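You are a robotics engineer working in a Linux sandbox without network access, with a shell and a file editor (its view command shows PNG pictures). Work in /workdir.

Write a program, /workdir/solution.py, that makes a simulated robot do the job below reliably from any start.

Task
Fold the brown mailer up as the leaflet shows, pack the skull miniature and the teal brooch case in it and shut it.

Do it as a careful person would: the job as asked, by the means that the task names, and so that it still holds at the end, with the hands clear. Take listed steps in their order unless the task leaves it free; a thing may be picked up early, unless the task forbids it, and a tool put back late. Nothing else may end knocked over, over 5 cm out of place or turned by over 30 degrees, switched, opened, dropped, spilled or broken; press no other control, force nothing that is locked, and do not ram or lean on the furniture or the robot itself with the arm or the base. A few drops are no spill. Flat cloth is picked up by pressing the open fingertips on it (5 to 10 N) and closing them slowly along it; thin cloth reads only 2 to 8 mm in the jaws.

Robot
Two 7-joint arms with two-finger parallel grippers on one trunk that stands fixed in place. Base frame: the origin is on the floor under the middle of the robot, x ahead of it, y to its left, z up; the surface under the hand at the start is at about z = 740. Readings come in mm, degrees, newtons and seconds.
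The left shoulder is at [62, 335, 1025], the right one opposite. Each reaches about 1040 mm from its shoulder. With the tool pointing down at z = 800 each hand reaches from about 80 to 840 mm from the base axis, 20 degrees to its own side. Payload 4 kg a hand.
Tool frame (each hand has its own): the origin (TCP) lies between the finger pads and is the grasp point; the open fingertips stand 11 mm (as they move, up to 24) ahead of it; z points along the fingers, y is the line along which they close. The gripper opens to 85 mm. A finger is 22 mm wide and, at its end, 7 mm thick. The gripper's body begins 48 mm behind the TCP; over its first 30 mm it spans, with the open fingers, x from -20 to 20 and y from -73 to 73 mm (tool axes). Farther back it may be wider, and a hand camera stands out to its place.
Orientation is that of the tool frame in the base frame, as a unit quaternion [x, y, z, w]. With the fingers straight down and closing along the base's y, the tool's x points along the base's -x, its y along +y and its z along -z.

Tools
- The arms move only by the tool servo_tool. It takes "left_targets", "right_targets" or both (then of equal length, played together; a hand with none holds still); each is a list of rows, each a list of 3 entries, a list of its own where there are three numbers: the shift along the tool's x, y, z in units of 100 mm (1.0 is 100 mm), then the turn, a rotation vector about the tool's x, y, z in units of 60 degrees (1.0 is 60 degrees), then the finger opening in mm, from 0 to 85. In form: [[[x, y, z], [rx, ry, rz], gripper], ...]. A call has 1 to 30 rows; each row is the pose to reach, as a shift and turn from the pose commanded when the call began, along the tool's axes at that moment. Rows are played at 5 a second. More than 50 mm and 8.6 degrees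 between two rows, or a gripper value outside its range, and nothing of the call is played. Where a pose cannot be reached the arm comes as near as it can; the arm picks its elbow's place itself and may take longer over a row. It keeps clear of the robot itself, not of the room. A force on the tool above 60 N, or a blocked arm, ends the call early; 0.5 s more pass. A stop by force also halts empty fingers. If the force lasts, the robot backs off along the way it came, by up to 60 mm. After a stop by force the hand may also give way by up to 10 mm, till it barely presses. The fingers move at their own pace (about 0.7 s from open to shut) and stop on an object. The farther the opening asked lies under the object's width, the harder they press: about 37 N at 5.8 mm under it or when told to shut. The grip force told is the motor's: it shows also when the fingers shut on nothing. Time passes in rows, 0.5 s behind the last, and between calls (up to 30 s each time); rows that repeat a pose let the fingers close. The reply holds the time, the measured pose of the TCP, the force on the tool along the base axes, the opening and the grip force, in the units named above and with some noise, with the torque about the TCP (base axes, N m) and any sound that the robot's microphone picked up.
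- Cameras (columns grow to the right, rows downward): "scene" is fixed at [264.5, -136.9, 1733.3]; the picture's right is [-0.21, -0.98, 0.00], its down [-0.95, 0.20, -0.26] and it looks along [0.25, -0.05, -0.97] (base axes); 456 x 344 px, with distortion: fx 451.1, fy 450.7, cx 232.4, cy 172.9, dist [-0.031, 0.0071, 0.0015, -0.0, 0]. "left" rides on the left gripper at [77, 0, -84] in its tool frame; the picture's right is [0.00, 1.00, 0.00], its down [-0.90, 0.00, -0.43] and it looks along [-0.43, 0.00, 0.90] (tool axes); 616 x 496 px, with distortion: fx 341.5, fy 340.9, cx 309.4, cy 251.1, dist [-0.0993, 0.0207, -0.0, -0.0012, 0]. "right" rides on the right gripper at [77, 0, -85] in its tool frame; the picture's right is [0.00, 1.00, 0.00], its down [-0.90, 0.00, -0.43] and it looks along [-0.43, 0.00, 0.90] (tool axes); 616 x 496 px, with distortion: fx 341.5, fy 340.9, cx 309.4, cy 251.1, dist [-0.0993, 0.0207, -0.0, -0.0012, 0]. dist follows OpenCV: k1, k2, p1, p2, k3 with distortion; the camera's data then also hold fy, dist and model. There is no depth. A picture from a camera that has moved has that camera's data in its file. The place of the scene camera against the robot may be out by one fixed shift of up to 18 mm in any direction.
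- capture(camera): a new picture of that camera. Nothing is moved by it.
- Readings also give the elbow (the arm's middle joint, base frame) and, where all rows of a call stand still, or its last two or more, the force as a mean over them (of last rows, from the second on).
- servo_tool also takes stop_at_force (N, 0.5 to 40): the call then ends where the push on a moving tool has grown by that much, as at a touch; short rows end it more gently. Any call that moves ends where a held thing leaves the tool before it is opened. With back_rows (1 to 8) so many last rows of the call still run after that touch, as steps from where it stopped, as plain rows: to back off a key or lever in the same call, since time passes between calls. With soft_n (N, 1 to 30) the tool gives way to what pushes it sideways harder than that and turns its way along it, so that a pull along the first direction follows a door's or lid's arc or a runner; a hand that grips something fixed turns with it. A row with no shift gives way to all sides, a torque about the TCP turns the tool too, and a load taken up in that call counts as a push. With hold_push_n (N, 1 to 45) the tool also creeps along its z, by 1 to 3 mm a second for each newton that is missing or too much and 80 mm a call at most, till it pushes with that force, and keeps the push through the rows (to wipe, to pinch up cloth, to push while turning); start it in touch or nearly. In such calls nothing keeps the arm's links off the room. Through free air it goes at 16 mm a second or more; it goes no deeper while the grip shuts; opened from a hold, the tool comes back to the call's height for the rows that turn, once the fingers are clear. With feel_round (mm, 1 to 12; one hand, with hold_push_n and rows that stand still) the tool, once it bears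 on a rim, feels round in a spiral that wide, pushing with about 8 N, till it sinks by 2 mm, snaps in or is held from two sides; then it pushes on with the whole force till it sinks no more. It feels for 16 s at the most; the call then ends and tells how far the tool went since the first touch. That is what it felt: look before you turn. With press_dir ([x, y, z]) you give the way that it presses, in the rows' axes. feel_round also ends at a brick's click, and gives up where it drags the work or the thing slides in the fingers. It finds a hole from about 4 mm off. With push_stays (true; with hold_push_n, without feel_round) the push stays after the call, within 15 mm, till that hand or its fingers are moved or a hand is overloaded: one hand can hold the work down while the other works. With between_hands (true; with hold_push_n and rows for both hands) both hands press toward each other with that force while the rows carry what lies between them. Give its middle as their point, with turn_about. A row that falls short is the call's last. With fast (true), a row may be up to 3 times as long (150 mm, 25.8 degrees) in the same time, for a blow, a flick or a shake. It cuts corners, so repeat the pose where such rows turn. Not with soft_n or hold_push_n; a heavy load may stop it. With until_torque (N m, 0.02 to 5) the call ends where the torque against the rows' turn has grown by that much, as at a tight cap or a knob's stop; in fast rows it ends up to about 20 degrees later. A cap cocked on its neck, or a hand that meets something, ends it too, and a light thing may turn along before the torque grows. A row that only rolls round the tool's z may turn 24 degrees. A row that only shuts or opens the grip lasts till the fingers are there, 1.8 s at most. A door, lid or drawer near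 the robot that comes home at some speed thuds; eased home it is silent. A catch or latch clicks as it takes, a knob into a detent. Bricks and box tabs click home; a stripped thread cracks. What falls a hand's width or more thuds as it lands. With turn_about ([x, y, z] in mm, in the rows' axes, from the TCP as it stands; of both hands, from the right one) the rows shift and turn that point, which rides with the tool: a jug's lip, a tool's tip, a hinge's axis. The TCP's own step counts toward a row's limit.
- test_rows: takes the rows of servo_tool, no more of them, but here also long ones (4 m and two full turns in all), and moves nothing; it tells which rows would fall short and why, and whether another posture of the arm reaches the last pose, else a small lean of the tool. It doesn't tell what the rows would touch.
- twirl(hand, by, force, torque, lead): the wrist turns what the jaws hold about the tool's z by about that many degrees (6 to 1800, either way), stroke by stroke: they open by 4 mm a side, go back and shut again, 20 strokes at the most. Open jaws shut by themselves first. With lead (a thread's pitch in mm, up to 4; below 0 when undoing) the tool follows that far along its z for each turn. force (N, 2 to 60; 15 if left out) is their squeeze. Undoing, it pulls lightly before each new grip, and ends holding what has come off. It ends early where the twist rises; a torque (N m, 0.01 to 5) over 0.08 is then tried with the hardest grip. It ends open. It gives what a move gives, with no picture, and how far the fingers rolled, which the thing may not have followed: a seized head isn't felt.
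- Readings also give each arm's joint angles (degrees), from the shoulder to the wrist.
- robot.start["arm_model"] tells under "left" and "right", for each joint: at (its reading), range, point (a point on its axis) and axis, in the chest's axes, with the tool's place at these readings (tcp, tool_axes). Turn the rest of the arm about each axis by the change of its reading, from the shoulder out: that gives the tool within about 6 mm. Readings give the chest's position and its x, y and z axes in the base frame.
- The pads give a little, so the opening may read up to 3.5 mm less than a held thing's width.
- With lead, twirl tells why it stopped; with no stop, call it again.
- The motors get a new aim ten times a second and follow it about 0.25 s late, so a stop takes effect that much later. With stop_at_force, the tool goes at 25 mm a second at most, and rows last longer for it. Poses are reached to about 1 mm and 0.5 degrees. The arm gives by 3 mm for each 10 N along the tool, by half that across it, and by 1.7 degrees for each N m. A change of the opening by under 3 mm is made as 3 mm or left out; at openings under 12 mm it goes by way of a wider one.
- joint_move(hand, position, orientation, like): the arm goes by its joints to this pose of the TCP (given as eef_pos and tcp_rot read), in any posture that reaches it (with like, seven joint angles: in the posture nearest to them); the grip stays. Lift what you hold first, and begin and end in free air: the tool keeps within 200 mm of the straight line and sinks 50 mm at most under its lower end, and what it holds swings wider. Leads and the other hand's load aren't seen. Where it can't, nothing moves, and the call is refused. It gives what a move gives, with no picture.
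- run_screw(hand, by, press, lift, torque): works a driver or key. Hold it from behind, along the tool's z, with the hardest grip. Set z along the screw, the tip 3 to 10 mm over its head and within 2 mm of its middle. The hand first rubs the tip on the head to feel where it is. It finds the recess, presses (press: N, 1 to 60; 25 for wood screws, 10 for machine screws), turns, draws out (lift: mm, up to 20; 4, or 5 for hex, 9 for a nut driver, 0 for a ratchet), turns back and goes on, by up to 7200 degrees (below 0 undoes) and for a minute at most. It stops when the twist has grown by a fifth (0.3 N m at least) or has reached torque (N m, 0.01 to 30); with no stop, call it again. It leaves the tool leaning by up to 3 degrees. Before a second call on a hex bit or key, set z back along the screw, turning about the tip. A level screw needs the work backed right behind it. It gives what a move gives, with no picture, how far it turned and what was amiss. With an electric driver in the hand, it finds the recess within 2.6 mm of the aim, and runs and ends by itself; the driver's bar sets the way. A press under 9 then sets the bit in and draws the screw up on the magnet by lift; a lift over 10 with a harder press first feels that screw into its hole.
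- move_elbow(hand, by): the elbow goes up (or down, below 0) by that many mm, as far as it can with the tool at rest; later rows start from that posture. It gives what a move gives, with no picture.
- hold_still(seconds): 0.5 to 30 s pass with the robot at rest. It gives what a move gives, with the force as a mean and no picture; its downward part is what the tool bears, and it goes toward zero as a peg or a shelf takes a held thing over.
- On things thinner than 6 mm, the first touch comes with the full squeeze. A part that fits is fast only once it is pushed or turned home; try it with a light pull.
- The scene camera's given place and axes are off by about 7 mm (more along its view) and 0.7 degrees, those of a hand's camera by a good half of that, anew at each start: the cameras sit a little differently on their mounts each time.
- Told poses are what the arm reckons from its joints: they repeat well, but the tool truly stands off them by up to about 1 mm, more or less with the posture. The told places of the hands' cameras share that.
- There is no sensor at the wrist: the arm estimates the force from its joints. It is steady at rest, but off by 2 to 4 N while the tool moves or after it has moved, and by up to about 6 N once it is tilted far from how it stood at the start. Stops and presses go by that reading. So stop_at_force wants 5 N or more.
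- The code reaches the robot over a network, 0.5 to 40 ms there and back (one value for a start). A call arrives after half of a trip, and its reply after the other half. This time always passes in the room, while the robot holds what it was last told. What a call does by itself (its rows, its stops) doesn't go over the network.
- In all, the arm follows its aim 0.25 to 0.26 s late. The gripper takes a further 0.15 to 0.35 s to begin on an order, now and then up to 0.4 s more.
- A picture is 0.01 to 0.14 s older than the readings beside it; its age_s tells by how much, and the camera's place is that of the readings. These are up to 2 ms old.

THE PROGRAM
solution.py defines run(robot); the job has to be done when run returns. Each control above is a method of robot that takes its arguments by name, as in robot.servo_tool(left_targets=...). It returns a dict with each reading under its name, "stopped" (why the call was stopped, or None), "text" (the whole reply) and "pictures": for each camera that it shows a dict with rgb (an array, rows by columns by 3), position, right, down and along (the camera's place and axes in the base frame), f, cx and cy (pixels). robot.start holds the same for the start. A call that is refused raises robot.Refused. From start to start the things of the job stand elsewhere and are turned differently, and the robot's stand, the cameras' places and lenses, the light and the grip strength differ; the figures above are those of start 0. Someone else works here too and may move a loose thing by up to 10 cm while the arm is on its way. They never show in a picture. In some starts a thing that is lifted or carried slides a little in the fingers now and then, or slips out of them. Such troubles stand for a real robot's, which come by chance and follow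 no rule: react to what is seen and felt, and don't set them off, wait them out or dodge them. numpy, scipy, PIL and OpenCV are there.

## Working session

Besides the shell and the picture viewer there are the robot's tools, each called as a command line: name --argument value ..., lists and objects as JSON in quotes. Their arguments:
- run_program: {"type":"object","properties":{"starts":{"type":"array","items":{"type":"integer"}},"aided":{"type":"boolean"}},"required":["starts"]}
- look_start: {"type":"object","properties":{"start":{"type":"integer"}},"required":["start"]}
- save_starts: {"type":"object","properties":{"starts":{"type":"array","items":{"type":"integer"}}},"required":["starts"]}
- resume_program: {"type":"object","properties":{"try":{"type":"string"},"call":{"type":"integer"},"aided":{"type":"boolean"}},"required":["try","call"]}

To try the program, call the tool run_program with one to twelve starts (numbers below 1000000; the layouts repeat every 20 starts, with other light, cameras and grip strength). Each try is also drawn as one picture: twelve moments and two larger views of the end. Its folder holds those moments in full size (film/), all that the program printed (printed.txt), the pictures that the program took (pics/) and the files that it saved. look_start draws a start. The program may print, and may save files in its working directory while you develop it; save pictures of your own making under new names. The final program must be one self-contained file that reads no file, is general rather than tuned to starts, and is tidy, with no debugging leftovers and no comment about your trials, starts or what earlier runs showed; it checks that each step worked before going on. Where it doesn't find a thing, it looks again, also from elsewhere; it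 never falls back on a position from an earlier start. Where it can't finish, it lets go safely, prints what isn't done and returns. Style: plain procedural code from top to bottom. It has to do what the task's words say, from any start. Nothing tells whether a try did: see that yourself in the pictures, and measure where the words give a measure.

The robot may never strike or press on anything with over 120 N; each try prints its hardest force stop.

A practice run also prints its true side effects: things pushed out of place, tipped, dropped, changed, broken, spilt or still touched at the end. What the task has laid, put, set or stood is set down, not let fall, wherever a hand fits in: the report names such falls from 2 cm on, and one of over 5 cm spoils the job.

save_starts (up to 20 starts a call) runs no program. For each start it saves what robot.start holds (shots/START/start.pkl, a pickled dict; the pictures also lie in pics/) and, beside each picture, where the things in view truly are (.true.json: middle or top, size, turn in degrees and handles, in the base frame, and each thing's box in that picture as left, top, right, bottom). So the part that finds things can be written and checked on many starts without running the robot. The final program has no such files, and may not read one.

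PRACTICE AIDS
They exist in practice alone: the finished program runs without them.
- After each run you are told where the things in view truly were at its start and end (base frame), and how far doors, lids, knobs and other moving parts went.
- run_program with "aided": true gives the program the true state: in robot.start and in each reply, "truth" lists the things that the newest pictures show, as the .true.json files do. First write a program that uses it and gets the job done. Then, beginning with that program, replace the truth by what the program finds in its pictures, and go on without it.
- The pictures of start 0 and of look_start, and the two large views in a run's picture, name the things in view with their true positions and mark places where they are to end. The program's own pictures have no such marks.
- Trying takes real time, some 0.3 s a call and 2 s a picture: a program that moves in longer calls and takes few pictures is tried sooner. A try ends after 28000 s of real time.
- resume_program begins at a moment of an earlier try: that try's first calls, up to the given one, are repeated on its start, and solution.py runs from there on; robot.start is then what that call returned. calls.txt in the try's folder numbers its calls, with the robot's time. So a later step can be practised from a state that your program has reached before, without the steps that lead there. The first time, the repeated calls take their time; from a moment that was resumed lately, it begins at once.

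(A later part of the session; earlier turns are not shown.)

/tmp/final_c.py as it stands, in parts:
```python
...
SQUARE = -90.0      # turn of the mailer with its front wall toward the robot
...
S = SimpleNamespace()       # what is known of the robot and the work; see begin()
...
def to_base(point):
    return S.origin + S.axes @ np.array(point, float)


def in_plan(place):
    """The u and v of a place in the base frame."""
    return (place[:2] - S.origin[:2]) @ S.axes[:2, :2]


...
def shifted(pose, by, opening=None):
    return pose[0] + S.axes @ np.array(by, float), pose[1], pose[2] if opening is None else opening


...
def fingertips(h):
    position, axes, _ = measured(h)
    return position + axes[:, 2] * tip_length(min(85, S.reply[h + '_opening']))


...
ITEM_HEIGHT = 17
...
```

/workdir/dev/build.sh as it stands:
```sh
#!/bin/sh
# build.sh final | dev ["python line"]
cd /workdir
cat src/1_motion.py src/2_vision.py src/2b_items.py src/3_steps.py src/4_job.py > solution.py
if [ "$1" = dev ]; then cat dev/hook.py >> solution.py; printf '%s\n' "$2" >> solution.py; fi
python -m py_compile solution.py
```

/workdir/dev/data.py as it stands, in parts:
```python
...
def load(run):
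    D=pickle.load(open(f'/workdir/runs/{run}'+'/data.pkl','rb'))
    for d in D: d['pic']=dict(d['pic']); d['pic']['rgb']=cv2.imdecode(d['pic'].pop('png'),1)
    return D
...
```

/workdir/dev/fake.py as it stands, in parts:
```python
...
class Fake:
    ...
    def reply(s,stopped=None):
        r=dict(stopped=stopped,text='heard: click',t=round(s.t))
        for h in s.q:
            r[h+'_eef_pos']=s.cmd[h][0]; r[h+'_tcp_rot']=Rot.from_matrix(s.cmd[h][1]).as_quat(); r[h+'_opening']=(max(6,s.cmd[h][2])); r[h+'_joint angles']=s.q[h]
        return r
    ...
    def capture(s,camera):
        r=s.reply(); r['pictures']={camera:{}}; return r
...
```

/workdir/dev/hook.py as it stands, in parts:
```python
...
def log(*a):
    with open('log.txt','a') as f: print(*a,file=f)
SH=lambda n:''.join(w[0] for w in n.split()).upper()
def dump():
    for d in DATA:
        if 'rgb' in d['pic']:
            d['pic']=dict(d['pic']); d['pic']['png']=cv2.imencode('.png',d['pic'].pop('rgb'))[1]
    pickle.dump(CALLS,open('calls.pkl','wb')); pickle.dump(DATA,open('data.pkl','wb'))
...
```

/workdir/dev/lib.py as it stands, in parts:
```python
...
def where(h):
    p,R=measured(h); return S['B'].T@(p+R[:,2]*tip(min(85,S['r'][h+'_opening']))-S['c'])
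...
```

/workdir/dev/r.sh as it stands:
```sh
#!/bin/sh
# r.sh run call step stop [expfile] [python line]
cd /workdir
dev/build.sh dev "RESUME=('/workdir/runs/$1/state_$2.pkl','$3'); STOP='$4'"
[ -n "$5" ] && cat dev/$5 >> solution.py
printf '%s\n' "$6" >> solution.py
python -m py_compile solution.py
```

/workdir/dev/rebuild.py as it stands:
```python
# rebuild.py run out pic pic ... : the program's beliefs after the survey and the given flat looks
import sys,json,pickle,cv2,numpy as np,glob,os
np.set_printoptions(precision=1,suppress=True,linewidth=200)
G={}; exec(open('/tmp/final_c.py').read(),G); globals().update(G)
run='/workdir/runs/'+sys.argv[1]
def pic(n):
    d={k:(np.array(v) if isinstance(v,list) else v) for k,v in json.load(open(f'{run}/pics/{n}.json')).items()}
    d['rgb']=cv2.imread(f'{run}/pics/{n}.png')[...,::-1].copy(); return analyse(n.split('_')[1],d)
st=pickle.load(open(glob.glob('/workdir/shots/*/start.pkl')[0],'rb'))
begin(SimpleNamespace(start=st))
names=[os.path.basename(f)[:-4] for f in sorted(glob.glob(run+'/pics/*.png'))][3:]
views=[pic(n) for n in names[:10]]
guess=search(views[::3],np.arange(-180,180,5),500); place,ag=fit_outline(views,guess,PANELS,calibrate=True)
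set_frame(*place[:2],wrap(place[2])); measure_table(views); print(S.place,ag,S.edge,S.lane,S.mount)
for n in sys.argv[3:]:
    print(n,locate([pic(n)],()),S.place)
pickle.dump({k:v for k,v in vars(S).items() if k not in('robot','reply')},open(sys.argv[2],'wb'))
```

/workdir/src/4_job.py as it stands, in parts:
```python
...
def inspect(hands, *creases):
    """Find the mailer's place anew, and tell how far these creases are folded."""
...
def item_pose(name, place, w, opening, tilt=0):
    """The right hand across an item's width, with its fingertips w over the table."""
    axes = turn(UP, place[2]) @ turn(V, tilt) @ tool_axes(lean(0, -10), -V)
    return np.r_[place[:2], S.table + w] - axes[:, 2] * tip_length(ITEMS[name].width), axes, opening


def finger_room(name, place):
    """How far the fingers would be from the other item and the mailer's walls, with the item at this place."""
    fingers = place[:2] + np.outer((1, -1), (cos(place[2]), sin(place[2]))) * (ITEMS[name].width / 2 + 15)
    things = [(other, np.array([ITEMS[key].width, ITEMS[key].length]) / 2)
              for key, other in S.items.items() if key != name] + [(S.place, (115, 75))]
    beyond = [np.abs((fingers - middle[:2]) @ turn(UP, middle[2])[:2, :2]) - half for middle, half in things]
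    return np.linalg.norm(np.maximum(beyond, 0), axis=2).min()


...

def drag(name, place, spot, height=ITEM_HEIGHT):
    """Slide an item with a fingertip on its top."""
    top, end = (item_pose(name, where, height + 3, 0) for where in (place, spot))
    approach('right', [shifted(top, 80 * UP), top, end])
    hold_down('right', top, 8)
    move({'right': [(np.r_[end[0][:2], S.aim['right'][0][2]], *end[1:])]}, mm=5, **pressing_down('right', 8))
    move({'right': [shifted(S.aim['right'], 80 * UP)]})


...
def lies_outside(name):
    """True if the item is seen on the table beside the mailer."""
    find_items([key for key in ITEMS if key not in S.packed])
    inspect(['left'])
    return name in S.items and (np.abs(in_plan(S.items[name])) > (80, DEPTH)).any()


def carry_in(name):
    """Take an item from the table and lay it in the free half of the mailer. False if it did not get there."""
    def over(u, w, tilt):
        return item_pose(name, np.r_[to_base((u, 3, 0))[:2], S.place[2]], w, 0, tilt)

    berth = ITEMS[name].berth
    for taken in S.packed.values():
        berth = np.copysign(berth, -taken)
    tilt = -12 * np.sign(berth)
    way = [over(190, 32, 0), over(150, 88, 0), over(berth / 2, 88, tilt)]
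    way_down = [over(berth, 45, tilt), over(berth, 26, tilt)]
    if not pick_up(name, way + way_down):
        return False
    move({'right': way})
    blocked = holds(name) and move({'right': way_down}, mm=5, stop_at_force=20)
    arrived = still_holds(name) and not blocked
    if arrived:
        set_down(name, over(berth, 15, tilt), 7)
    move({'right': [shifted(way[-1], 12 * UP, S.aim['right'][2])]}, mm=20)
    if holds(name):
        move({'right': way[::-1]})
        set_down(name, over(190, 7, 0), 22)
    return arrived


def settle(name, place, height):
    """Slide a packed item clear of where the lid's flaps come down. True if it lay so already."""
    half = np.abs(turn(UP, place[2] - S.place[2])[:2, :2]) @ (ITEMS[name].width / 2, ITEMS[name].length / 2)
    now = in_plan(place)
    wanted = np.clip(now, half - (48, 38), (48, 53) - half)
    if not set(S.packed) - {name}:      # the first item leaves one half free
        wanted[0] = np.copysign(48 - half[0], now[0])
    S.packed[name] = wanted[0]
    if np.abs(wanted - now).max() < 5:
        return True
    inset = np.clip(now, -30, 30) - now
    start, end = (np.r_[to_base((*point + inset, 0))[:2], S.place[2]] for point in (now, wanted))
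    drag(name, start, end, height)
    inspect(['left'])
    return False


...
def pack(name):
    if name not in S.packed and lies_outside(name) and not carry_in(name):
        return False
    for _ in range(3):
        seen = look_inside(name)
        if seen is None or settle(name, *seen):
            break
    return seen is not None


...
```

View /workdir/view/s.png

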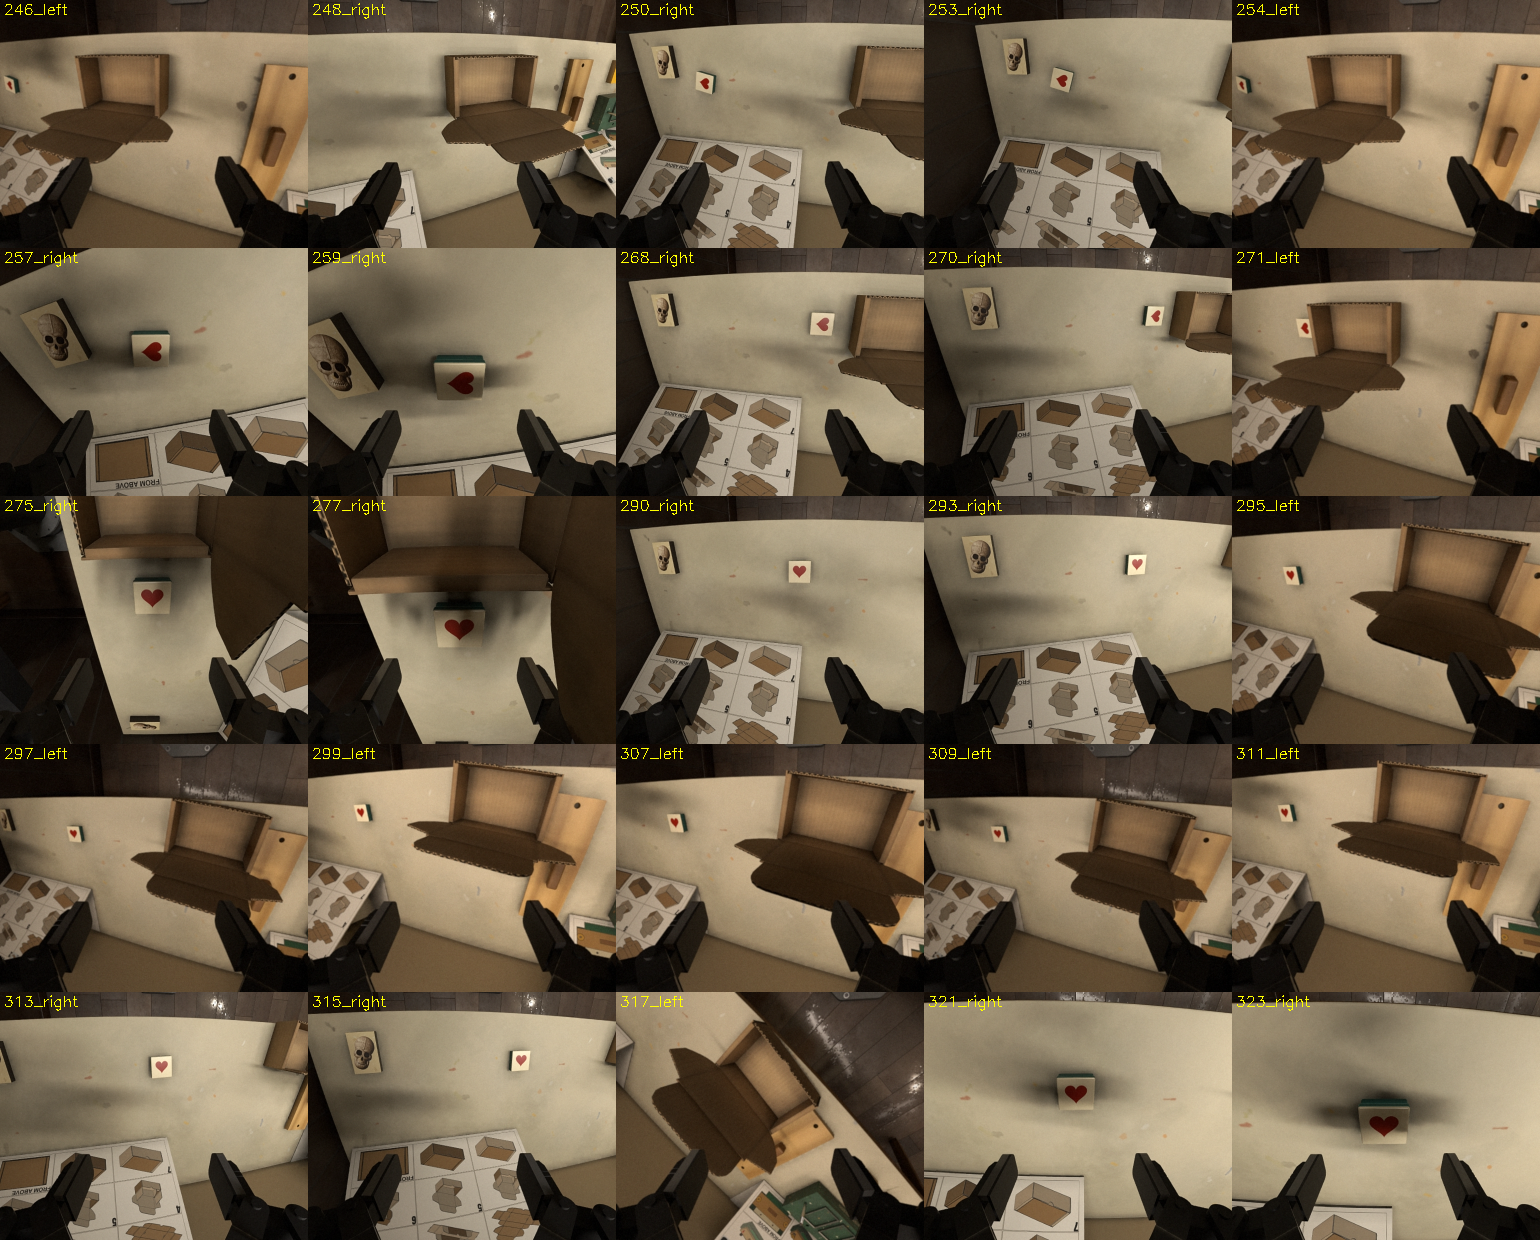

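```bash
cd /workdir; python - <<'E'
import glob,os
r='runs/071_start22101'
caps=[l.split()[0] for l in open(r+'/calls.txt') if 'capture' in l]
names=[os.path.basename(f)[:-4] for f in sorted(glob.glob(r+'/pics/*.png'))][3:]
print(len(caps),len(names)); print([(c,n) for c,n in zip(caps,names) if 240<int(n[:3])<296])
E
python dev/rebuild.py 071_start22101 /tmp/s22101.pkl; python - <<'E'
import pickle,glob
for f in sorted(glob.glob('/workdir/runs/065_start60/state_*.pkl'),key=lambda f:int(f.split('_')[-1][:-4]))[-5:-2]:
    s=pickle.load(open(f,'rb')); print(f,s['angles'],s['headroom'],s['holder'],s['packed'])
E
```

```text
76 76
[('205', '246_left'), ('207', '248_right'), ('209', '250_right'), ('211', '253_right'), ('212', '254_left'), ('215', '257_right'), ('217', '259_right'), ('226', '268_right'), ('228', '270_right'), ('229', '271_left'), ('232', '275_right'), ('234', '277_right'), ('247', '290_right'), ('249', '293_right'), ('251', '295_left')]
[623.7  -6.4 -90.1] 2034 418.0 18.0 {'left': array([ 0.8, -0.4,  6.5,  0.2,  0. , -0. ]), 'right': array([ 2.6, -5.4,  1.5, -0.6,  0.3,  0.1])}
/workdir/runs/065_start60/state_190.pkl {'floor': 0, 'front wall': 90, 'back wall': np.int64(92), 'lid': 0, 'tuck flap': 0, 'left front ear': np.int64(88), 'left back ear': np.int64(84), 'left wing': 0, 'left outer wall': 0, 'left wall top': 0, 'left inner wall': 0, 'right front ear': np.int64(86), 'right back ear': np.int64(82), 'right wing': 0, 'right outer wall': np.int64(88), 'right wall top': 94, 'right inner wall': 85} 250 left {}
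/workdir/runs/065_start60/state_214.pkl {'floor': 0, 'front wall': 90, 'back wall': np.int64(92), 'lid': 0, 'tuck flap': 0, 'left front ear': np.int64(88), 'left back ear': np.int64(84), 'left wing': 0, 'left outer wall': np.int64(92), 'left wall top': 94, 'left inner wall': 85, 'right front ear': np.int64(86), 'right back ear': np.int64(82), 'right wing': 0, 'right outer wall': np.int64(88), 'right wall top': 94, 'right inner wall': 85} 250 None {}
/workdir/runs/065_start60/state_238.pkl {'floor': 0, 'front wall': 90, 'back wall': np.int64(92), 'lid': 0, 'tuck flap': 0, 'left front ear': np.int64(88), 'left back ear': np.int64(84), 'left wing': 0, 'left outer wall': np.int64(92), 'left wall top': 94, 'left inner wall': 85, 'right front ear': np.int64(86), 'right back ear': np.int64(82), 'right wing': 0, 'right outer wall': np.int64(88), 'right wall top': 94, 'right inner wall': 85} 250 None {'teal brooch case': np.float64(-25.207068655977235)}
```

```bash
cd /workdir; python - <<'E'
import pickle,numpy as np
a=pickle.load(open('/tmp/s22101.pkl','rb')); b=pickle.load(open('runs/065_start60/state_214.pkl','rb'))
a['angles']=b['angles']; a['headroom']=250; a['place']=np.array([512.,26,-90])
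pickle.dump(a,open('/tmp/s22101b.pkl','wb'))
E
cat > dev/exp_carry.py <<'E'

_move=move; _carry=carry_in; ON=[False]
def state(tag):
    A={}
    for cam in ('scene','left'):
        t=S.robot.robot.capture(camera=cam)['truth']; t=t['things'] if isinstance(t,dict) else t
        A.update({x['name'].replace('brown mailer ',''):x for x in t})
    log(tag,S.robot.n,[(SH(k),A[k]['centre'],A[k].get('now',(A[k].get('yaw'),A[k].get('tilt')))) for k in ('brown mailer','lid','teal brooch case') if k in A],
        (S.axes.T@(fingertips('right')-S.origin)).round(1).tolist(),S.reply['right_contact_force'])
def move(ways,*a,**k):
    if ON[0] and 'right' in ways and len(ways['right'])>2 and not k:
        for p in ways['right']: _move({'right':[p]}); state('way')
        return False
    r=_move(ways,*a,**k)
    if ON[0] and fingertips('right')[2]<S.table+70: state('m')
    return r
def carry_in(name):
    ON[0]=name.startswith('teal')
    try: return _carry(name)
    finally: ON[0]=False
E
dev/r.sh 065_start60 175 'pack the teal brooch case' 'pack the skull miniature' exp_carry.py "RESUME=('/tmp/s22101b.pkl','pack the teal brooch case'); STEPS=[(w,s,a,1) for w,s,a,t in STEPS]; AFTER='set_frame(*S.place)'"
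```

```text
(no output)
```

resume_program --try "071_start22101" --call 226 --aided true

```text
start 22101: the program ran to its end; ended at 498 s after 49 calls; force stops 0; side effects: none; picture: runs/074_start22101/film.png
truly, at the start (base frame, mm): brown mailer middle [624.0, -6.0, 741.0], turned -90.0 degrees; skull miniature middle [575.0, -276.0, 748.0], turned 144.0 degrees; brown mailer inside top [628.0, -6.0, 743.0], turned -90.0 degrees; teal brooch case middle [537.0, -388.0, 748.0], turned -15.0 degrees; leaflet middle [788.0, -354.0, 873.0], turned -88.0 degrees; brown mailer left front ear middle [546.0, 97.0, 741.0], turned to -0.0 degrees (shut 90.0, open 0.0); brown mailer front wall middle [544.0, -6.0, 741.0], turned to 0.0 degrees (shut 90.0, open 0.0); brown mailer left outer wall middle [625.0, 106.0, 741.0], turned to -0.0 degrees (shut 90.0, open 0.0); brown mailer left wall top middle [626.0, 139.0, 741.0], turned to -0.0 degrees (shut 90.0, open 0.0); brown mailer left inner wall middle [626.0, 170.0, 741.0], turned to -0.0 degrees (shut 90.0, open 0.0); brown mailer right inner wall middle [623.0, -183.0, 741.0], turned to -0.0 degrees (shut 90.0, open 0.0); press platen middle [598.0, 305.0, 761.0], turned 0.0 degrees; brown mailer right front ear middle [544.0, -108.0, 741.0], turned to -0.0 degrees (shut 90.0, open 0.0); brown mailer right wall top middle [623.0, -151.0, 741.0], turned to -0.0 degrees (shut 90.0, open 0.0); brown mailer left back ear middle [704.0, 95.0, 741.0], turned to 0.0 degrees (shut 90.0, open 0.0); brown mailer back wall middle [705.0, -7.0, 741.0], turned to -0.0 degrees (shut 90.0, open 0.0)
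truly, at the end (base frame, mm): brown mailer middle [445.0, 169.0, 741.0], turned -105.0 degrees; skull miniature middle [489.0, -492.0, 748.0], turned 90.0 degrees; brown mailer inside top [449.0, 168.0, 743.0], turned -105.0 degrees; teal brooch case middle [510.0, 47.0, 748.0], turned 96.0 degrees; brown mailer tuck flap middle [492.0, 157.0, 925.0], turned to -0.0 degrees (shut 90.0, open 0.0); brown mailer right lid wing middle [470.0, 67.0, 850.0], turned to 1.5 degrees (shut 90.0, open 0.0); brown mailer lid middle [494.0, 157.0, 849.0], turned to 1.5 degrees (shut 90.0, open 0.0); brown mailer left lid wing middle [517.0, 247.0, 850.0], turned to 1.1 degrees (shut 90.0, open 0.0); brown mailer right wall top middle [425.0, 92.0, 799.0], turned to 92.2 degrees (shut 90.0, open 0.0); brown mailer right outer wall middle [424.0, 88.0, 771.0], turned to 89.5 degrees (shut 90.0, open 0.0); brown mailer right inner wall middle [426.0, 95.0, 771.0], turned to 87.1 degrees (shut 90.0, open 0.0); brown mailer right front ear middle [397.0, 99.0, 769.0], turned to 89.4 degrees (shut 90.0, open 0.0); brown mailer back wall middle [495.0, 156.0, 771.0], turned to 89.9 degrees (shut 90.0, open 0.0); brown mailer left wall top middle [465.0, 247.0, 799.0], turned to 92.6 degrees (shut 90.0, open 0.0); brown mailer left back ear middle [494.0, 239.0, 769.0], turned to 89.4 degrees (shut 90.0, open 0.0); brown mailer left inner wall middle [464.0, 243.0, 771.0], turned to 86.7 degrees (shut 90.0, open 0.0)
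truly, parts that move: brown mailer left front ear turns from 90 (shut) to 0 (open) degrees: -0 at the start, -65.3 to 169.9 on the way, 89.4 at the end; brown mailer front wall turns from 90 (shut) to 0 (open) degrees: 0 at the start, 0 to 157.1 on the way, 90 at the end; brown mailer left outer wall turns from 90 (shut) to 0 (open) degrees: -0 at the start, -0 to 90.3 on the way, 89.5 at the end; brown mailer left wall top turns from 90 (shut) to 0 (open) degrees: -0 at the start, -0 to 99.2 on the way, 92.6 at the end; brown mailer left inner wall turns from 90 (shut) to 0 (open) degrees: -0 at the start, -0 to 109.2 on the way, 86.7 at the end; brown mailer right inner wall turns from 90 (shut) to 0 (open) degrees: -0 at the start, -0 to 109.5 on the way, 87.1 at the end; brown mailer right front ear turns from 90 (shut) to 0 (open) degrees: -0 at the start, -54.1 to 172 on the way, 89.4 at the end; brown mailer right wall top turns from 90 (shut) to 0 (open) degrees: -0 at the start, -0.5 to 98.9 on the way, 92.2 at the end
```

```bash
cd /workdir; cut -c1-260 runs/074_start22101/log.txt
```

```text
== pack the teal brooch case call 0 t 463.7 clock 934
      3 skull 260 1.25 1.46 [ 491. -490.   90.] [2. 2. 0.]
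      3 teal  260 1.42 1.39 [ 513. -126.    0.] [0. 0. 0.]
    5 [508.8  19.4 -88.7] [-0.2 -0.6  1.3] [114, 114] 
      8 teal  30 1.39 [ 513.  -124.5    0. ] [0.  1.5 0. ]
m 9 [('BM', [509.0, 21.0, 741.0], (-89.0, 0)), ('L', [561.0, 22.0, 849.0], 0.9), ('TBC', [513.0, -126.0, 748.0], (0.0, 0))] [143.1, 1.1, 60.2] [-0.7, 1.2, -0.4]
      10 teal  30 0.86 [ 514.  -123.7    1. ] [1.  2.3 1. ]
m 11 [('BM', [509.0, 21.0, 741.0], (-89.0, 0)), ('L', [561.0, 22.0, 849.0], 0.9), ('TBC', [513.0, -126.0, 748.0], (0.0, 0))] [143.9, 1.3, 32.7] [-0.4, 0.0, -0.6]
m 12 [('BM', [509.0, 21.0, 741.0], (-89.0, 0)), ('L', [561.0, 22.0, 849.0], 0.9), ('TBC', [513.0, -126.0, 748.0], (0.0, 0))] [143.9, 1.6, 11.5] [-0.8, 1.9, -0.9]
m 13 [('BM', [509.0, 21.0, 741.0], (-89.0, 0)), ('L', [561.0, 22.0, 849.0], 0.9), ('TBC', [514.0, -126.0, 749.0], (0.0, 0))] [144.5, 1.7, 7.2] [-0.8, 1.8, -0.9]
m 14 [('BM', [508.0, 22.0, 741.0], (-90.0, 0)), ('L', [560.0, 23.0, 849.0], 0.8), ('TBC', [514.0, -125.0, 773.0], (0.0, 0))] [144.2, 2.0, 31.6] [0.1, 1.3, -1.4]
      picked 14 True 45.1
way 15 [('BM', [482.0, 26.0, 741.0], (-111.0, 0)), ('L', [530.0, 8.0, 849.0], 0.9), ('TBC', [517.0, -171.0, 774.0], (91.0, 0))] [190.9, 3.7, 32.0] [-0.3, 0.0, -1.4]
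way 16 [('BM', [479.0, 28.0, 741.0], (-113.0, 0)), ('L', [526.0, 7.0, 849.0], 1.1), ('TBC', [515.0, -131.0, 829.0], (91.0, 0))] [150.7, 2.6, 88.3] [-1.2, -1.0, -0.8]
way 17 [('BM', [453.0, 158.0, 741.0], (-101.0, 0)), ('L', [503.0, 148.0, 849.0], 1.5), ('TBC', [513.0, 31.0, 829.0], (91.0, 12))] [-11.7, 4.3, 87.4] [-0.3, 0.4, -0.1]
m 18 [('BM', [447.0, 170.0, 741.0], (-103.0, 0)), ('L', [496.0, 158.0, 849.0], 1.5), ('TBC', [512.0, 46.0, 767.0], (91.0, 12))] [-27.0, 3.3, 25.5] [0.2, 0.6, -0.6]
      in hand 19 [-0.7 -0.1 20.5] tilt 12 yaw 91.0
m 20 [('BM', [447.0, 170.0, 742.0], (-103.0, 0)), ('L', [496.0, 158.0, 849.0], 1.5), ('TBC', [512.0, 45.0, 757.0], (91.0, 12))] [-26.4, 4.1, 16.2] [0.1, -0.9, 2.7]
m 21 [('BM', [447.0, 170.0, 742.0], (-103.0, 0)), ('L', [496.0, 158.0, 850.0], 2.0), ('TBC', [510.0, 47.0, 748.0], (96.0, 0))] [-25.7, 3.5, 16.8] [0.9, -0.8, 2.7]
m 22 [('BM', [445.0, 169.0, 741.0], (-105.0, 0)), ('L', [494.0, 157.0, 849.0], 1.5), ('TBC', [510.0, 47.0, 748.0], (96.0, 0))] [-19.9, -2.4, 44.0] [-0.1, 0.1, -0.5]
      25 teal  55 1.20 [508.5  46.5   6. ] [-1.5 -0.5  0. ]
      lies 25 [101.   94.4   7. ] seen [-27.1   0.3] yaw 21.0
end t 497.7 clock 1019
```

```bash
cd /workdir; python - <<'E'
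p='src/4_job.py'; s=open(p).read()
def rep(a,b):
    global s
    assert s.count(a)==1,a; s=s.replace(a,b)
rep("[(S.place, (115, 75))]","[(S.place, (140, 75))]")
rep("the other item and the mailer's walls, with the item at this place","the other item and the mailer's flaps, with the item at this place")
rep('''def drag(name, place, spot, height=ITEM_HEIGHT):
    """Slide an item with a fingertip on its top."""
    top, end = (item_pose(name, where, height + 3, 0) for where in (place, spot))
''','''def drag(name, place, spot, height=ITEM_HEIGHT):
    """Slide an item with a fingertip on its top."""
    top, end = (item_pose(name, (*where[:2], SQUARE), height + 3, 0) for where in (place, spot))
''')
rep("way = [over(190, 32, 0), over(150, 88, 0)","way = [over(215, 32, 0), over(150, 88, 0)")
rep('''    move({'right': way})
    blocked''','''    room_to_turn = shifted(S.aim['right'], max(0, 215 - in_plan(S.aim['right'][0])[0]) * U)
    move({'right': [room_to_turn] + way})
    blocked''')
rep("over(190, 7, 0)","over(215, 7, 0)")
rep('''    start, end = (np.r_[to_base((*point + inset, 0))[:2], S.place[2]] for point in (now, wanted))
    drag(name, start, end, height)
    inspect(['left'])
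''','''    drag(name, to_base((*now + inset, 0)), to_base((*wanted + inset, 0)), height)
''')
rep('''    if name not in S.packed and lies_outside(name) and not carry_in(name):
        return False
    for _ in range(3):
        seen''','''    S.packed.pop(name, None)
    if lies_outside(name) and not carry_in(name):
        return False
    for _ in range(3):
        inspect(['right', 'left'])
        seen''')
open(p,'w').write(s)
E
dev/r.sh 065_start60 175 'pack the teal brooch case' 'shut the lid' exp_carry.py "RESUME=('/tmp/s22101b.pkl','pack the teal brooch case'); AFTER='set_frame(*S.place)'"
```

```text
(no output)
```

resume_program --try "071_start22101" --call 226 --aided true

```text
start 22101: the program ran to its end; ended at 628 s after 142 calls; force stops 0; side effects: none; picture: runs/075_start22101/film.png
truly, at the start (base frame, mm): brown mailer middle [624.0, -6.0, 741.0], turned -90.0 degrees; skull miniature middle [575.0, -276.0, 748.0], turned 144.0 degrees; brown mailer inside top [628.0, -6.0, 743.0], turned -90.0 degrees; teal brooch case middle [537.0, -388.0, 748.0], turned -15.0 degrees; leaflet middle [788.0, -354.0, 873.0], turned -88.0 degrees; brown mailer left front ear middle [546.0, 97.0, 741.0], turned to -0.0 degrees (shut 90.0, open 0.0); brown mailer front wall middle [544.0, -6.0, 741.0], turned to 0.0 degrees (shut 90.0, open 0.0); brown mailer left outer wall middle [625.0, 106.0, 741.0], turned to -0.0 degrees (shut 90.0, open 0.0); brown mailer left wall top middle [626.0, 139.0, 741.0], turned to -0.0 degrees (shut 90.0, open 0.0); brown mailer left inner wall middle [626.0, 170.0, 741.0], turned to -0.0 degrees (shut 90.0, open 0.0); brown mailer right inner wall middle [623.0, -183.0, 741.0], turned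 to -0.0 degrees (shut 90.0, open 0.0); press platen middle [598.0, 305.0, 761.0], turned 0.0 degrees; brown mailer right front ear middle [544.0, -108.0, 741.0], turned to -0.0 degrees (shut 90.0, open 0.0); brown mailer right wall top middle [623.0, -151.0, 741.0], turned to -0.0 degrees (shut 90.0, open 0.0); brown mailer left back ear middle [704.0, 95.0, 741.0], turned to 0.0 degrees (shut 90.0, open 0.0); brown mailer back wall middle [705.0, -7.0, 741.0], turned to -0.0 degrees (shut 90.0, open 0.0)
truly, at the end (base frame, mm): brown mailer middle [509.0, 19.0, 741.0], turned -90.0 degrees; skull miniature middle [517.0, -1.0, 751.0], turned 89.0 degrees; brown mailer inside top [513.0, 19.0, 743.0], turned -90.0 degrees; teal brooch case middle [515.0, 52.0, 751.0], turned -1.0 degrees; brown mailer left lid wing middle [541.0, 87.0, 850.0], turned to 99.2 degrees (shut 90.0, open 0.0); brown mailer right lid wing middle [540.0, -48.0, 850.0], turned to 103.4 degrees (shut 90.0, open 0.0); brown mailer tuck flap middle [543.0, 19.0, 916.0], turned to 47.8 degrees (shut 90.0, open 0.0); brown mailer left wall top middle [510.0, 99.0, 799.0], turned to 92.4 degrees (shut 90.0, open 0.0); brown mailer right wall top middle [509.0, -61.0, 799.0], turned to 92.0 degrees (shut 90.0, open 0.0); brown mailer lid middle [561.0, 19.0, 849.0], turned to -0.6 degrees (shut 90.0, open 0.0); brown mailer left outer wall middle [510.0, 102.0, 771.0], turned to 89.5 degrees (shut 90.0, open 0.0); brown mailer right outer wall middle [509.0, -65.0, 771.0], turned to 89.5 degrees (shut 90.0, open 0.0); brown mailer left inner wall middle [510.0, 95.0, 771.0], turned to 86.9 degrees (shut 90.0, open 0.0); brown mailer right inner wall middle [509.0, -58.0, 771.0], turned to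 87.3 degrees (shut 90.0, open 0.0); brown mailer left front ear middle [481.0, 99.0, 769.0], turned to 89.4 degrees (shut 90.0, open 0.0); brown mailer right front ear middle [480.0, -61.0, 769.0], turned to 89.4 degrees (shut 90.0, open 0.0)
truly, parts that move: brown mailer left front ear turns from 90 (shut) to 0 (open) degrees: -0 at the start, -0 to 89.4 on the way, 89.4 at the end; brown mailer front wall turns from 90 (shut) to 0 (open) degrees: 0 at the start, 0 to 90.2 on the way, 90.1 at the end; brown mailer left outer wall turns from 90 (shut) to 0 (open) degrees: -0 at the start, -0 to 89.5 on the way, 89.5 at the end; brown mailer left wall top turns from 90 (shut) to 0 (open) degrees: -0 at the start, -0 to 92.6 on the way, 92.4 at the end; brown mailer left inner wall turns from 90 (shut) to 0 (open) degrees: -0 at the start, -0 to 86.9 on the way, 86.9 at the end; brown mailer right inner wall turns from 90 (shut) to 0 (open) degrees: -0 at the start, -0 to 87.3 on the way, 87.3 at the end; brown mailer right front ear turns from 90 (shut) to 0 (open) degrees: -0 at the start, -0 to 89.4 on the way, 89.4 at the end; brown mailer right wall top turns from 90 (shut) to 0 (open) degrees: -0 at the start, -0 to 92.2 on the way, 92 at the end
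check failed: pack the teal brooch case
Once more: pack the teal brooch case.
```

```bash
cd /workdir; cut -c1-220 runs/075_start22101/log.txt
```

```text
== pack the teal brooch case call 0 t 463.7 clock 1
      3 skull 260 1.26 1.47 [ 491.  -490.5   90. ] [2.  1.5 0. ]
      3 teal  260 1.43 1.42 [ 513. -126.    0.] [0. 0. 0.]
    5 [509.1  19.  -88.7] [ 0.1 -1.   1.3] [114, 117] 
m 7 [('BM', [509.0, 20.0, 741.0], (-90.0, 0)), ('L', [561.0, 20.0, 849.0], 0.9), ('TBC', [513.0, -126.0, 748.0], (0.0, 0))] [145.8, 0.6, 24.5] [-0.6, 0.6, 0.2]
m 8 [('BM', [509.0, 20.0, 741.0], (-90.0, 0)), ('L', [561.0, 20.0, 849.0], 0.9), ('TBC', [513.0, -126.0, 748.0], (0.0, 0))] [145.9, 1.5, 18.4] [-0.9, -0.7, 1.0]
m 9 [('BM', [509.0, 20.0, 741.0], (-90.0, 0)), ('L', [561.0, 20.0, 849.0], 0.9), ('TBC', [513.0, -126.0, 748.0], (0.0, 0))] [145.9, 1.5, 18.3] [-2.9, -1.6, 8.5]
m 10 [('BM', [509.0, 20.0, 741.0], (-90.0, 0)), ('L', [561.0, 20.0, 849.0], 0.9), ('TBC', [515.0, -181.0, 748.0], (0.0, 0))] [201.2, 1.8, 18.5] [-0.5, 4.5, 8.1]
      picked 11 False 0.0
  FAILED 11
      15 skull 260 1.26 1.47 [ 491. -490.   90.] [2. 2. 0.]
      15 teal  260 1.44 1.37 [ 513.5 -184.5   -1. ] [-0.5  0.5  0. ]
    17 [508.9  19.  -89. ] [-0.1 -1.   1. ] [126, 120] 
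      20 teal  30 1.28 [ 513. -184.    1.] [-1.  1.  2.]
m 21 [('BM', [509.0, 20.0, 741.0], (-90.0, 0)), ('L', [561.0, 20.0, 849.0], 0.9), ('TBC', [514.0, -185.0, 748.0], (-1.0, 0))] [207.3, -2.7, 56.0] [-0.9, 0.1, 0.6]
      22 teal  30 0.98 [ 512.5 -182.8    3. ] [-1.5  2.2  4. ]
m 23 [('BM', [509.0, 20.0, 741.0], (-90.0, 0)), ('L', [561.0, 20.0, 849.0], 0.9), ('TBC', [514.0, -185.0, 748.0], (-1.0, 0))] [206.4, -2.3, 28.1] [-0.1, 0.0, -0.3]
m 24 [('BM', [509.0, 20.0, 741.0], (-90.0, 0)), ('L', [561.0, 20.0, 849.0], 0.9), ('TBC', [514.0, -185.0, 748.0], (-1.0, 0))] [206.4, -2.3, 7.3] [0.5, -0.2, -0.2]
m 25 [('BM', [509.0, 20.0, 741.0], (-90.0, 0)), ('L', [561.0, 20.0, 849.0], 0.9), ('TBC', [515.0, -187.0, 748.0], (1.0, 0))] [206.4, -1.6, 2.7] [0.5, -0.1, -0.2]
m 26 [('BM', [509.0, 20.0, 741.0], (-90.0, 0)), ('L', [561.0, 20.0, 849.0], 0.9), ('TBC', [515.0, -187.0, 773.0], (1.0, 0))] [205.7, -1.6, 27.3] [0.1, 1.2, -0.9]
      picked 26 True 44.8
way 27 [('BM', [509.0, 20.0, 741.0], (-90.0, 0)), ('L', [561.0, 20.0, 849.0], 0.9), ('TBC', [515.0, -199.0, 773.0], (1.0, 0))] [218.7, -1.5, 27.9] [0.0, 2.2, -0.8]
way 28 [('BM', [509.0, 20.0, 741.0], (-90.0, 0)), ('L', [561.0, 20.0, 849.0], 0.9), ('TBC', [517.0, -199.0, 773.0], (1.0, 0))] [218.7, 1.1, 27.2] [-0.1, 1.6, -1.1]
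way 29 [('BM', [509.0, 20.0, 741.0], (-90.0, 0)), ('L', [561.0, 20.0, 849.0], 0.9), ('TBC', [516.0, -134.0, 829.0], (1.0, 0))] [153.1, 0.9, 82.8] [0.0, 0.0, -1.7]
way 30 [('BM', [509.0, 20.0, 741.0], (-90.0, 0)), ('L', [561.0, 20.0, 849.0], 0.9), ('TBC', [514.0, 29.0, 828.0], (1.0, 12))] [-10.5, 1.8, 82.3] [0.0, 0.5, -1.0]
m 31 [('BM', [509.0, 20.0, 741.0], (-90.0, 0)), ('L', [561.0, 20.0, 849.0], 0.9), ('TBC', [513.0, 41.0, 765.0], (1.0, 12))] [-22.8, 1.2, 19.1] [-0.5, 0.5, 0.3]
      in hand 32 [-4.3  0.3 16.8] tilt 12 yaw 1.0
m 33 [('BM', [509.0, 20.0, 741.0], (-90.0, 0)), ('L', [561.0, 20.0, 849.0], 0.9), ('TBC', [514.0, 41.0, 756.0], (1.0, 12))] [-23.3, 1.5, 10.0] [-0.6, 0.1, 2.8]
m 34 [('BM', [509.0, 19.0, 741.0], (-90.0, 0)), ('L', [561.0, 20.0, 849.0], 0.9), ('TBC', [514.0, 41.0, 751.0], (1.0, 0))] [-22.5, 1.3, 10.6] [-0.3, 0.8, 1.5]
m 35 [('BM', [509.0, 19.0, 741.0], (-90.0, 0)), ('L', [561.0, 20.0, 849.0], 0.9), ('TBC', [514.0, 41.0, 751.0], (1.0, 0))] [-17.5, -4.7, 38.9] [0.0, 1.0, 0.4]
    39 [509.7  19.7 -89.3] [0.7 0.7 0.7] [196, 195] 
      41 teal  55 1.63 [513.2  40.7   1. ] [-0.8 -0.3  0. ]
      lies 41 [-22.   5.  10.] seen [-21.    3.7] yaw 1.0
== pack the skull miniature call 41 t 512.8 clock 104
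      45 skull 260 0.52 1.47 [ 491.  -490.5   91. ] [2.  1.5 1. ]
    47 [509.4  18.3 -88.8] [ 0.4 -0.7  1.2] [120, 120] 
      50 skull 30 1.53 [ 489.  -491.5   90. ] [-0.   0.5  0. ]
      52 skull 30 1.14 [ 488.5 -490.5   90. ] [-0.5  1.5  0. ]
      picked 56 True 50.0
      in hand 59 [-2.8 -0.3 18. ] tilt 12 yaw 91.0
    67 [509.5  17.1 -89.2] [ 0.5  0.1 -0.2] [209, 203] 
      69 skull 55 1.75 [514.  -18.9  92. ] [1.  0.1 0. ]
      lies 69 [36.1  3.4 10. ] seen [36.1  4. ] yaw 1.0
    79 [509.4  16.9 -89.2] [ 0.4 -0.1 -0.2] [225, 200] 
      81 skull 55 1.73 [516.9  -2.1  90. ] [-0.1  0.9  0. ]
      lies 81 [20.1  7.6 10. ] seen [19.1  7.2] yaw -1.0
== bend the flaps of the lid call 81 t 560.2 clock 183
    108 [509.7  19.2 -90.4] [ 0.7  0.2 -0.4] [180, 180] L=-2/-1 TF=46/48
end t 627.9 clock 335
```

```bash
cd /workdir; cp -r src /tmp/src_075; dev/build.sh dev ""
```

```text
(no output)
```

run_program --starts '[30916,43,32100,33202,34308,35411,36513,37615,38717,39819]' --aided true

```text
start 30916: the program ran to its end; ended at 677 s after 373 calls; force stops 0; side effects: none; picture: runs/076_start30916/film.png
truly, at the start (base frame, mm): brown mailer middle [546.0, -17.0, 741.0], turned -106.0 degrees; skull miniature middle [556.0, -278.0, 748.0], turned -129.0 degrees; brown mailer inside top [549.0, -18.0, 743.0], turned -106.0 degrees; teal brooch case middle [574.0, -388.0, 748.0], turned 111.0 degrees; leaflet middle [780.0, -429.0, 873.0], turned -90.0 degrees; brown mailer front wall middle [468.0, 5.0, 741.0], turned to 0.0 degrees (shut 90.0, open 0.0); brown mailer left front ear middle [497.0, 103.0, 741.0], turned to -0.0 degrees (shut 90.0, open 0.0); brown mailer left outer wall middle [576.0, 91.0, 741.0],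 turned to -0.0 degrees (shut 90.0, open 0.0); brown mailer right front ear middle [442.0, -94.0, 741.0], turned to -0.0 degrees (shut 90.0, open 0.0); brown mailer left wall top middle [585.0, 122.0, 741.0], turned to -0.0 degrees (shut 90.0, open 0.0); brown mailer left inner wall middle [594.0, 152.0, 741.0], turned to -0.0 degrees (shut 90.0, open 0.0); brown mailer right outer wall middle [515.0, -126.0, 741.0], turned to -0.0 degrees (shut 90.0, open 0.0); brown mailer back wall middle [623.0, -39.0, 741.0], turned to -0.0 degrees (shut 90.0, open 0.0); brown mailer left back ear middle [650.0, 60.0, 741.0], turned to 0.0 degrees (shut 90.0, open 0.0); brown mailer right wall top middle [506.0, -157.0, 741.0], turned to -0.0 degrees (shut 90.0, open 0.0); brown mailer right inner wall middle [497.0, -187.0, 741.0], turned to -0.0 degrees (shut 90.0, open 0.0)
truly, at the end (base frame, mm): brown mailer right wall top middle [510.0, -112.0, 799.0], turned to 94.1 degrees (shut 90.0, open 0.0); brown mailer left wall top middle [515.0, 48.0, 799.0], turned to 92.6 degrees (shut 90.0, open 0.0); brown mailer left lid wing middle [515.0, 37.0, 776.0], turned to 98.9 degrees (shut 90.0, open 0.0); brown mailer right lid wing middle [511.0, -99.0, 777.0], turned to 103.3 degrees (shut 90.0, open 0.0); brown mailer right outer wall middle [510.0, -116.0, 771.0], turned to 89.5 degrees (shut 90.0, open 0.0); brown mailer left outer wall middle [515.0, 51.0, 771.0], turned to 89.5 degrees (shut 90.0, open 0.0); brown mailer left inner wall middle [515.0, 44.0, 771.0], turned to 86.7 degrees (shut 90.0, open 0.0); brown mailer right inner wall middle [510.0, -108.0, 771.0], turned to 85.2 degrees (shut 90.0, open 0.0); brown mailer left front ear middle [485.0, 49.0, 769.0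], turned to 89.4 degrees (shut 90.0, open 0.0); brown mailer lid middle [513.0, -32.0, 797.0], turned to 91.4 degrees (shut 90.0, open 0.0); brown mailer back wall middle [563.0, -34.0, 771.0], turned to 91.2 degrees (shut 90.0, open 0.0); brown mailer tuck flap middle [463.0, -30.0, 769.0], turned to 88.1 degrees (shut 90.0, open 0.0); brown mailer front wall middle [460.0, -30.0, 770.0], turned to 89.2 degrees (shut 90.0, open 0.0); press platen middle [598.0, 255.0, 761.0], turned 0.0 degrees; leaflet middle [780.0, -429.0, 873.0], turned -90.0 degrees; yellow painting block middle [500.0, 440.0, 749.0], turned -90.0 degrees
truly, parts that move: brown mailer front wall turns from 90 (shut) to 0 (open) degrees: 0 at the start, 0 to 157.7 on the way, 89.2 at the end; brown mailer left front ear turns from 90 (shut) to 0 (open) degrees: -0 at the start, -67.4 to 172 on the way, 89.4 at the end; brown mailer left outer wall turns from 90 (shut) to 0 (open) degrees: -0 at the start, -0 to 90.3 on the way, 89.5 at the end; brown mailer right front ear turns from 90 (shut) to 0 (open) degrees: -0 at the start, -55.9 to 172 on the way, 89.4 at the end; brown mailer left wall top turns from 90 (shut) to 0 (open) degrees: -0 at the start, -0 to 99.1 on the way, 92.6 at the end; brown mailer left inner wall turns from 90 (shut) to 0 (open) degrees: -0 at the start, -0 to 109.9 on the way, 86.7 at the end; brown mailer right outer wall turns from 90 (shut) to 0 (open) degrees: -0 at the start, -0 to 90.4 on the way, 89.5 at the end; brown mailer back wall turns from 90 (shut) to 0 (open) degrees: -0 at the start, -0 to 163.4 on the way, 91.2 at the end
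The fingers missed the skull miniature.
Trouble: the arm was stopped: stopped in row 6 (right hand): the arm was blocked (upper arm on something outside); the commanded pose is now the measured one
Once more: make room for the mailer.
The skull miniature slipped from the fingers.
check failed: pack the skull miniature
Once more: pack the skull miniature.
The mailer is folded, packed and shut.

start 43: the program ran to its end; ended at 660 s after 331 calls; force stops 0; side effects: none; picture: runs/076_start43/film.png
truly, at the start (base frame, mm): brown mailer middle [565.0, 19.0, 741.0], turned -81.0 degrees; skull miniature middle [563.0, -308.0, 748.0], turned -136.0 degrees; brown mailer inside top [569.0, 20.0, 743.0], turned -81.0 degrees; teal brooch case middle [471.0, -172.0, 748.0], turned 39.0 degrees; brown mailer left wall top middle [543.0, 163.0, 741.0], turned to -0.0 degrees (shut 90.0, open 0.0); brown mailer left outer wall middle [548.0, 131.0, 741.0], turned to -0.0 degrees (shut 90.0, open 0.0); brown mailer left inner wall middle [538.0, 194.0, 741.0], turned to -0.0 degrees (shut 90.0, open 0.0); brown mailer left front ear middle [471.0, 108.0, 741.0], turned to -0.0 degrees (shut 90.0, open 0.0); brown mailer left back ear middle [627.0, 133.0, 741.0], turned to 0.0 degrees (shut 90.0, open 0.0); leaflet middle [740.0, -367.0, 873.0], turned -90.0 degrees; brown mailer front wall middle [486.0, 7.0, 741.0], turned to 0.0 degrees (shut 90.0, open 0.0); press platen middle [598.0, 305.0, 761.0], turned 0.0 degrees; brown mailer back wall middle [645.0, 32.0, 741.0], turned to -0.0 degrees (shut 90.0, open 0.0); brown mailer left lid wing middle [709.0, 136.0, 741.0], turned to 0.0 degrees (shut 90.0, open 0.0); brown mailer right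 inner wall middle [592.0, -155.0, 741.0], turned to -0.0 degrees (shut 90.0, open 0.0); brown mailer lid middle [723.0, 44.0, 741.0], turned to -0.0 degrees (shut 90.0, open 0.0)
truly, at the end (base frame, mm): brown mailer left wall top middle [512.0, 105.0, 799.0], turned to 92.0 degrees (shut 90.0, open 0.0); brown mailer right wall top middle [512.0, -56.0, 799.0], turned to 94.3 degrees (shut 90.0, open 0.0); brown mailer left lid wing middle [513.0, 93.0, 777.0], turned to 99.3 degrees (shut 90.0, open 0.0); brown mailer right lid wing middle [513.0, -43.0, 777.0], turned to 103.3 degrees (shut 90.0, open 0.0); brown mailer left outer wall middle [512.0, 108.0, 771.0], turned to 89.5 degrees (shut 90.0, open 0.0); brown mailer right outer wall middle [512.0, -59.0, 771.0], turned to 89.5 degrees (shut 90.0, open 0.0); brown mailer left inner wall middle [512.0, 101.0, 771.0], turned to 87.3 degrees (shut 90.0, open 0.0); brown mailer right inner wall middle [512.0, -52.0, 771.0], turned to 85.0 degrees (shut 90.0, open 0.0); brown mailer lid middle [513.0, 25.0, 798.0], turned to 90.9 degrees (shut 90.0, open 0.0); brown mailer back wall middle [563.0, 25.0, 771.0], turned to 91.2 degrees (shut 90.0, open 0.0); brown mailer tuck flap middle [463.0, 25.0, 770.0], turned to 88.7 degrees (shut 90.0, open 0.0); brown mailer front wall middle [460.0, 25.0, 770.0], turned to 89.2 degrees (shut 90.0, open 0.0); press platen middle [598.0, 305.0, 761.0], turned 0.0 degrees; leaflet middle [740.0, -367.0, 873.0], turned -90.0 degrees; yellow painting block middle [500.0, 490.0, 749.0], turned -90.0 degrees
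truly, parts that move: brown mailer left wall top turns from 90 (shut) to 0 (open) degrees: -0 at the start, -0 to 99.3 on the way, 92 at the end; brown mailer left outer wall turns from 90 (shut) to 0 (open) degrees: -0 at the start, -0 to 90.3 on the way, 89.5 at the end; brown mailer left inner wall turns from 90 (shut) to 0 (open) degrees: -0 at the start, -0 to 103.8 on the way, 87.3 at the end; brown mailer left front ear turns from 90 (shut) to 0 (open) degrees: -0 at the start, -65.2 to 171.1 on the way, 89.4 at the end; brown mailer left back ear turns from 90 (shut) to 0 (open) degrees: 0 at the start, -78.8 to 166.2 on the way, 89.5 at the end; brown mailer front wall turns from 90 (shut) to 0 (open) degrees: 0 at the start, 0 to 157 on the way, 89.2 at the end; brown mailer back wall turns from 90 (shut) to 0 (open) degrees: -0 at the start, -0 to 163.8 on the way, 91.2 at the end; brown mailer left lid wing turns from 90 (shut) to 0 (open) degrees: 0 at the start, 0 to 172 on the way, 99.3 at the end
The mailer is folded, packed and shut.

start 32100: the program ran to its end; ended at 655 s after 341 calls; force stops 0; side effects: none; picture: runs/076_start32100/film.png
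truly, at the start (base frame, mm): brown mailer middle [529.0, -17.0, 741.0], turned -72.0 degrees; skull miniature middle [589.0, -280.0, 748.0], turned -102.0 degrees; brown mailer inside top [533.0, -15.0, 743.0], turned -72.0 degrees; teal brooch case middle [492.0, -378.0, 748.0], turned -57.0 degrees; brown mailer left back ear middle [573.0, 105.0, 741.0], turned to 0.0 degrees (shut 90.0, open 0.0); brown mailer left outer wall middle [494.0, 90.0, 741.0], turned to -0.0 degrees (shut 90.0, open 0.0); brown mailer left wall top middle [484.0, 121.0, 741.0], turned to -0.0 degrees (shut 90.0, open 0.0); brown mailer left inner wall middle [475.0, 151.0, 741.0], turned to -0.0 degrees (shut 90.0, open 0.0); brown mailer back wall middle [606.0, 8.0, 741.0], turned to -0.0 degrees (shut 90.0, open 0.0); brown mailer left lid wing middle [652.0, 121.0, 741.0], turned to 0.0 degrees (shut 90.0, open 0.0); brown mailer left front ear middle [422.0, 56.0, 741.0], turned to -0.0 degrees (shut 90.0, open 0.0); brown mailer lid middle [681.0, 33.0, 741.0], turned to -0.0 degrees (shut 90.0, open 0.0); brown mailer front wall middle [453.0, -41.0, 741.0], turned to 0.0 degrees (shut 90.0, open 0.0); leaflet middle [758.0, -356.0, 873.0], turned -90.0 degrees; press platen middle [598.0, 305.0, 761.0], turned 0.0 degrees; brown mailer right back ear middle [636.0, -90.0, 741.0], turned to 0.0 degrees (shut 90.0, open 0.0)
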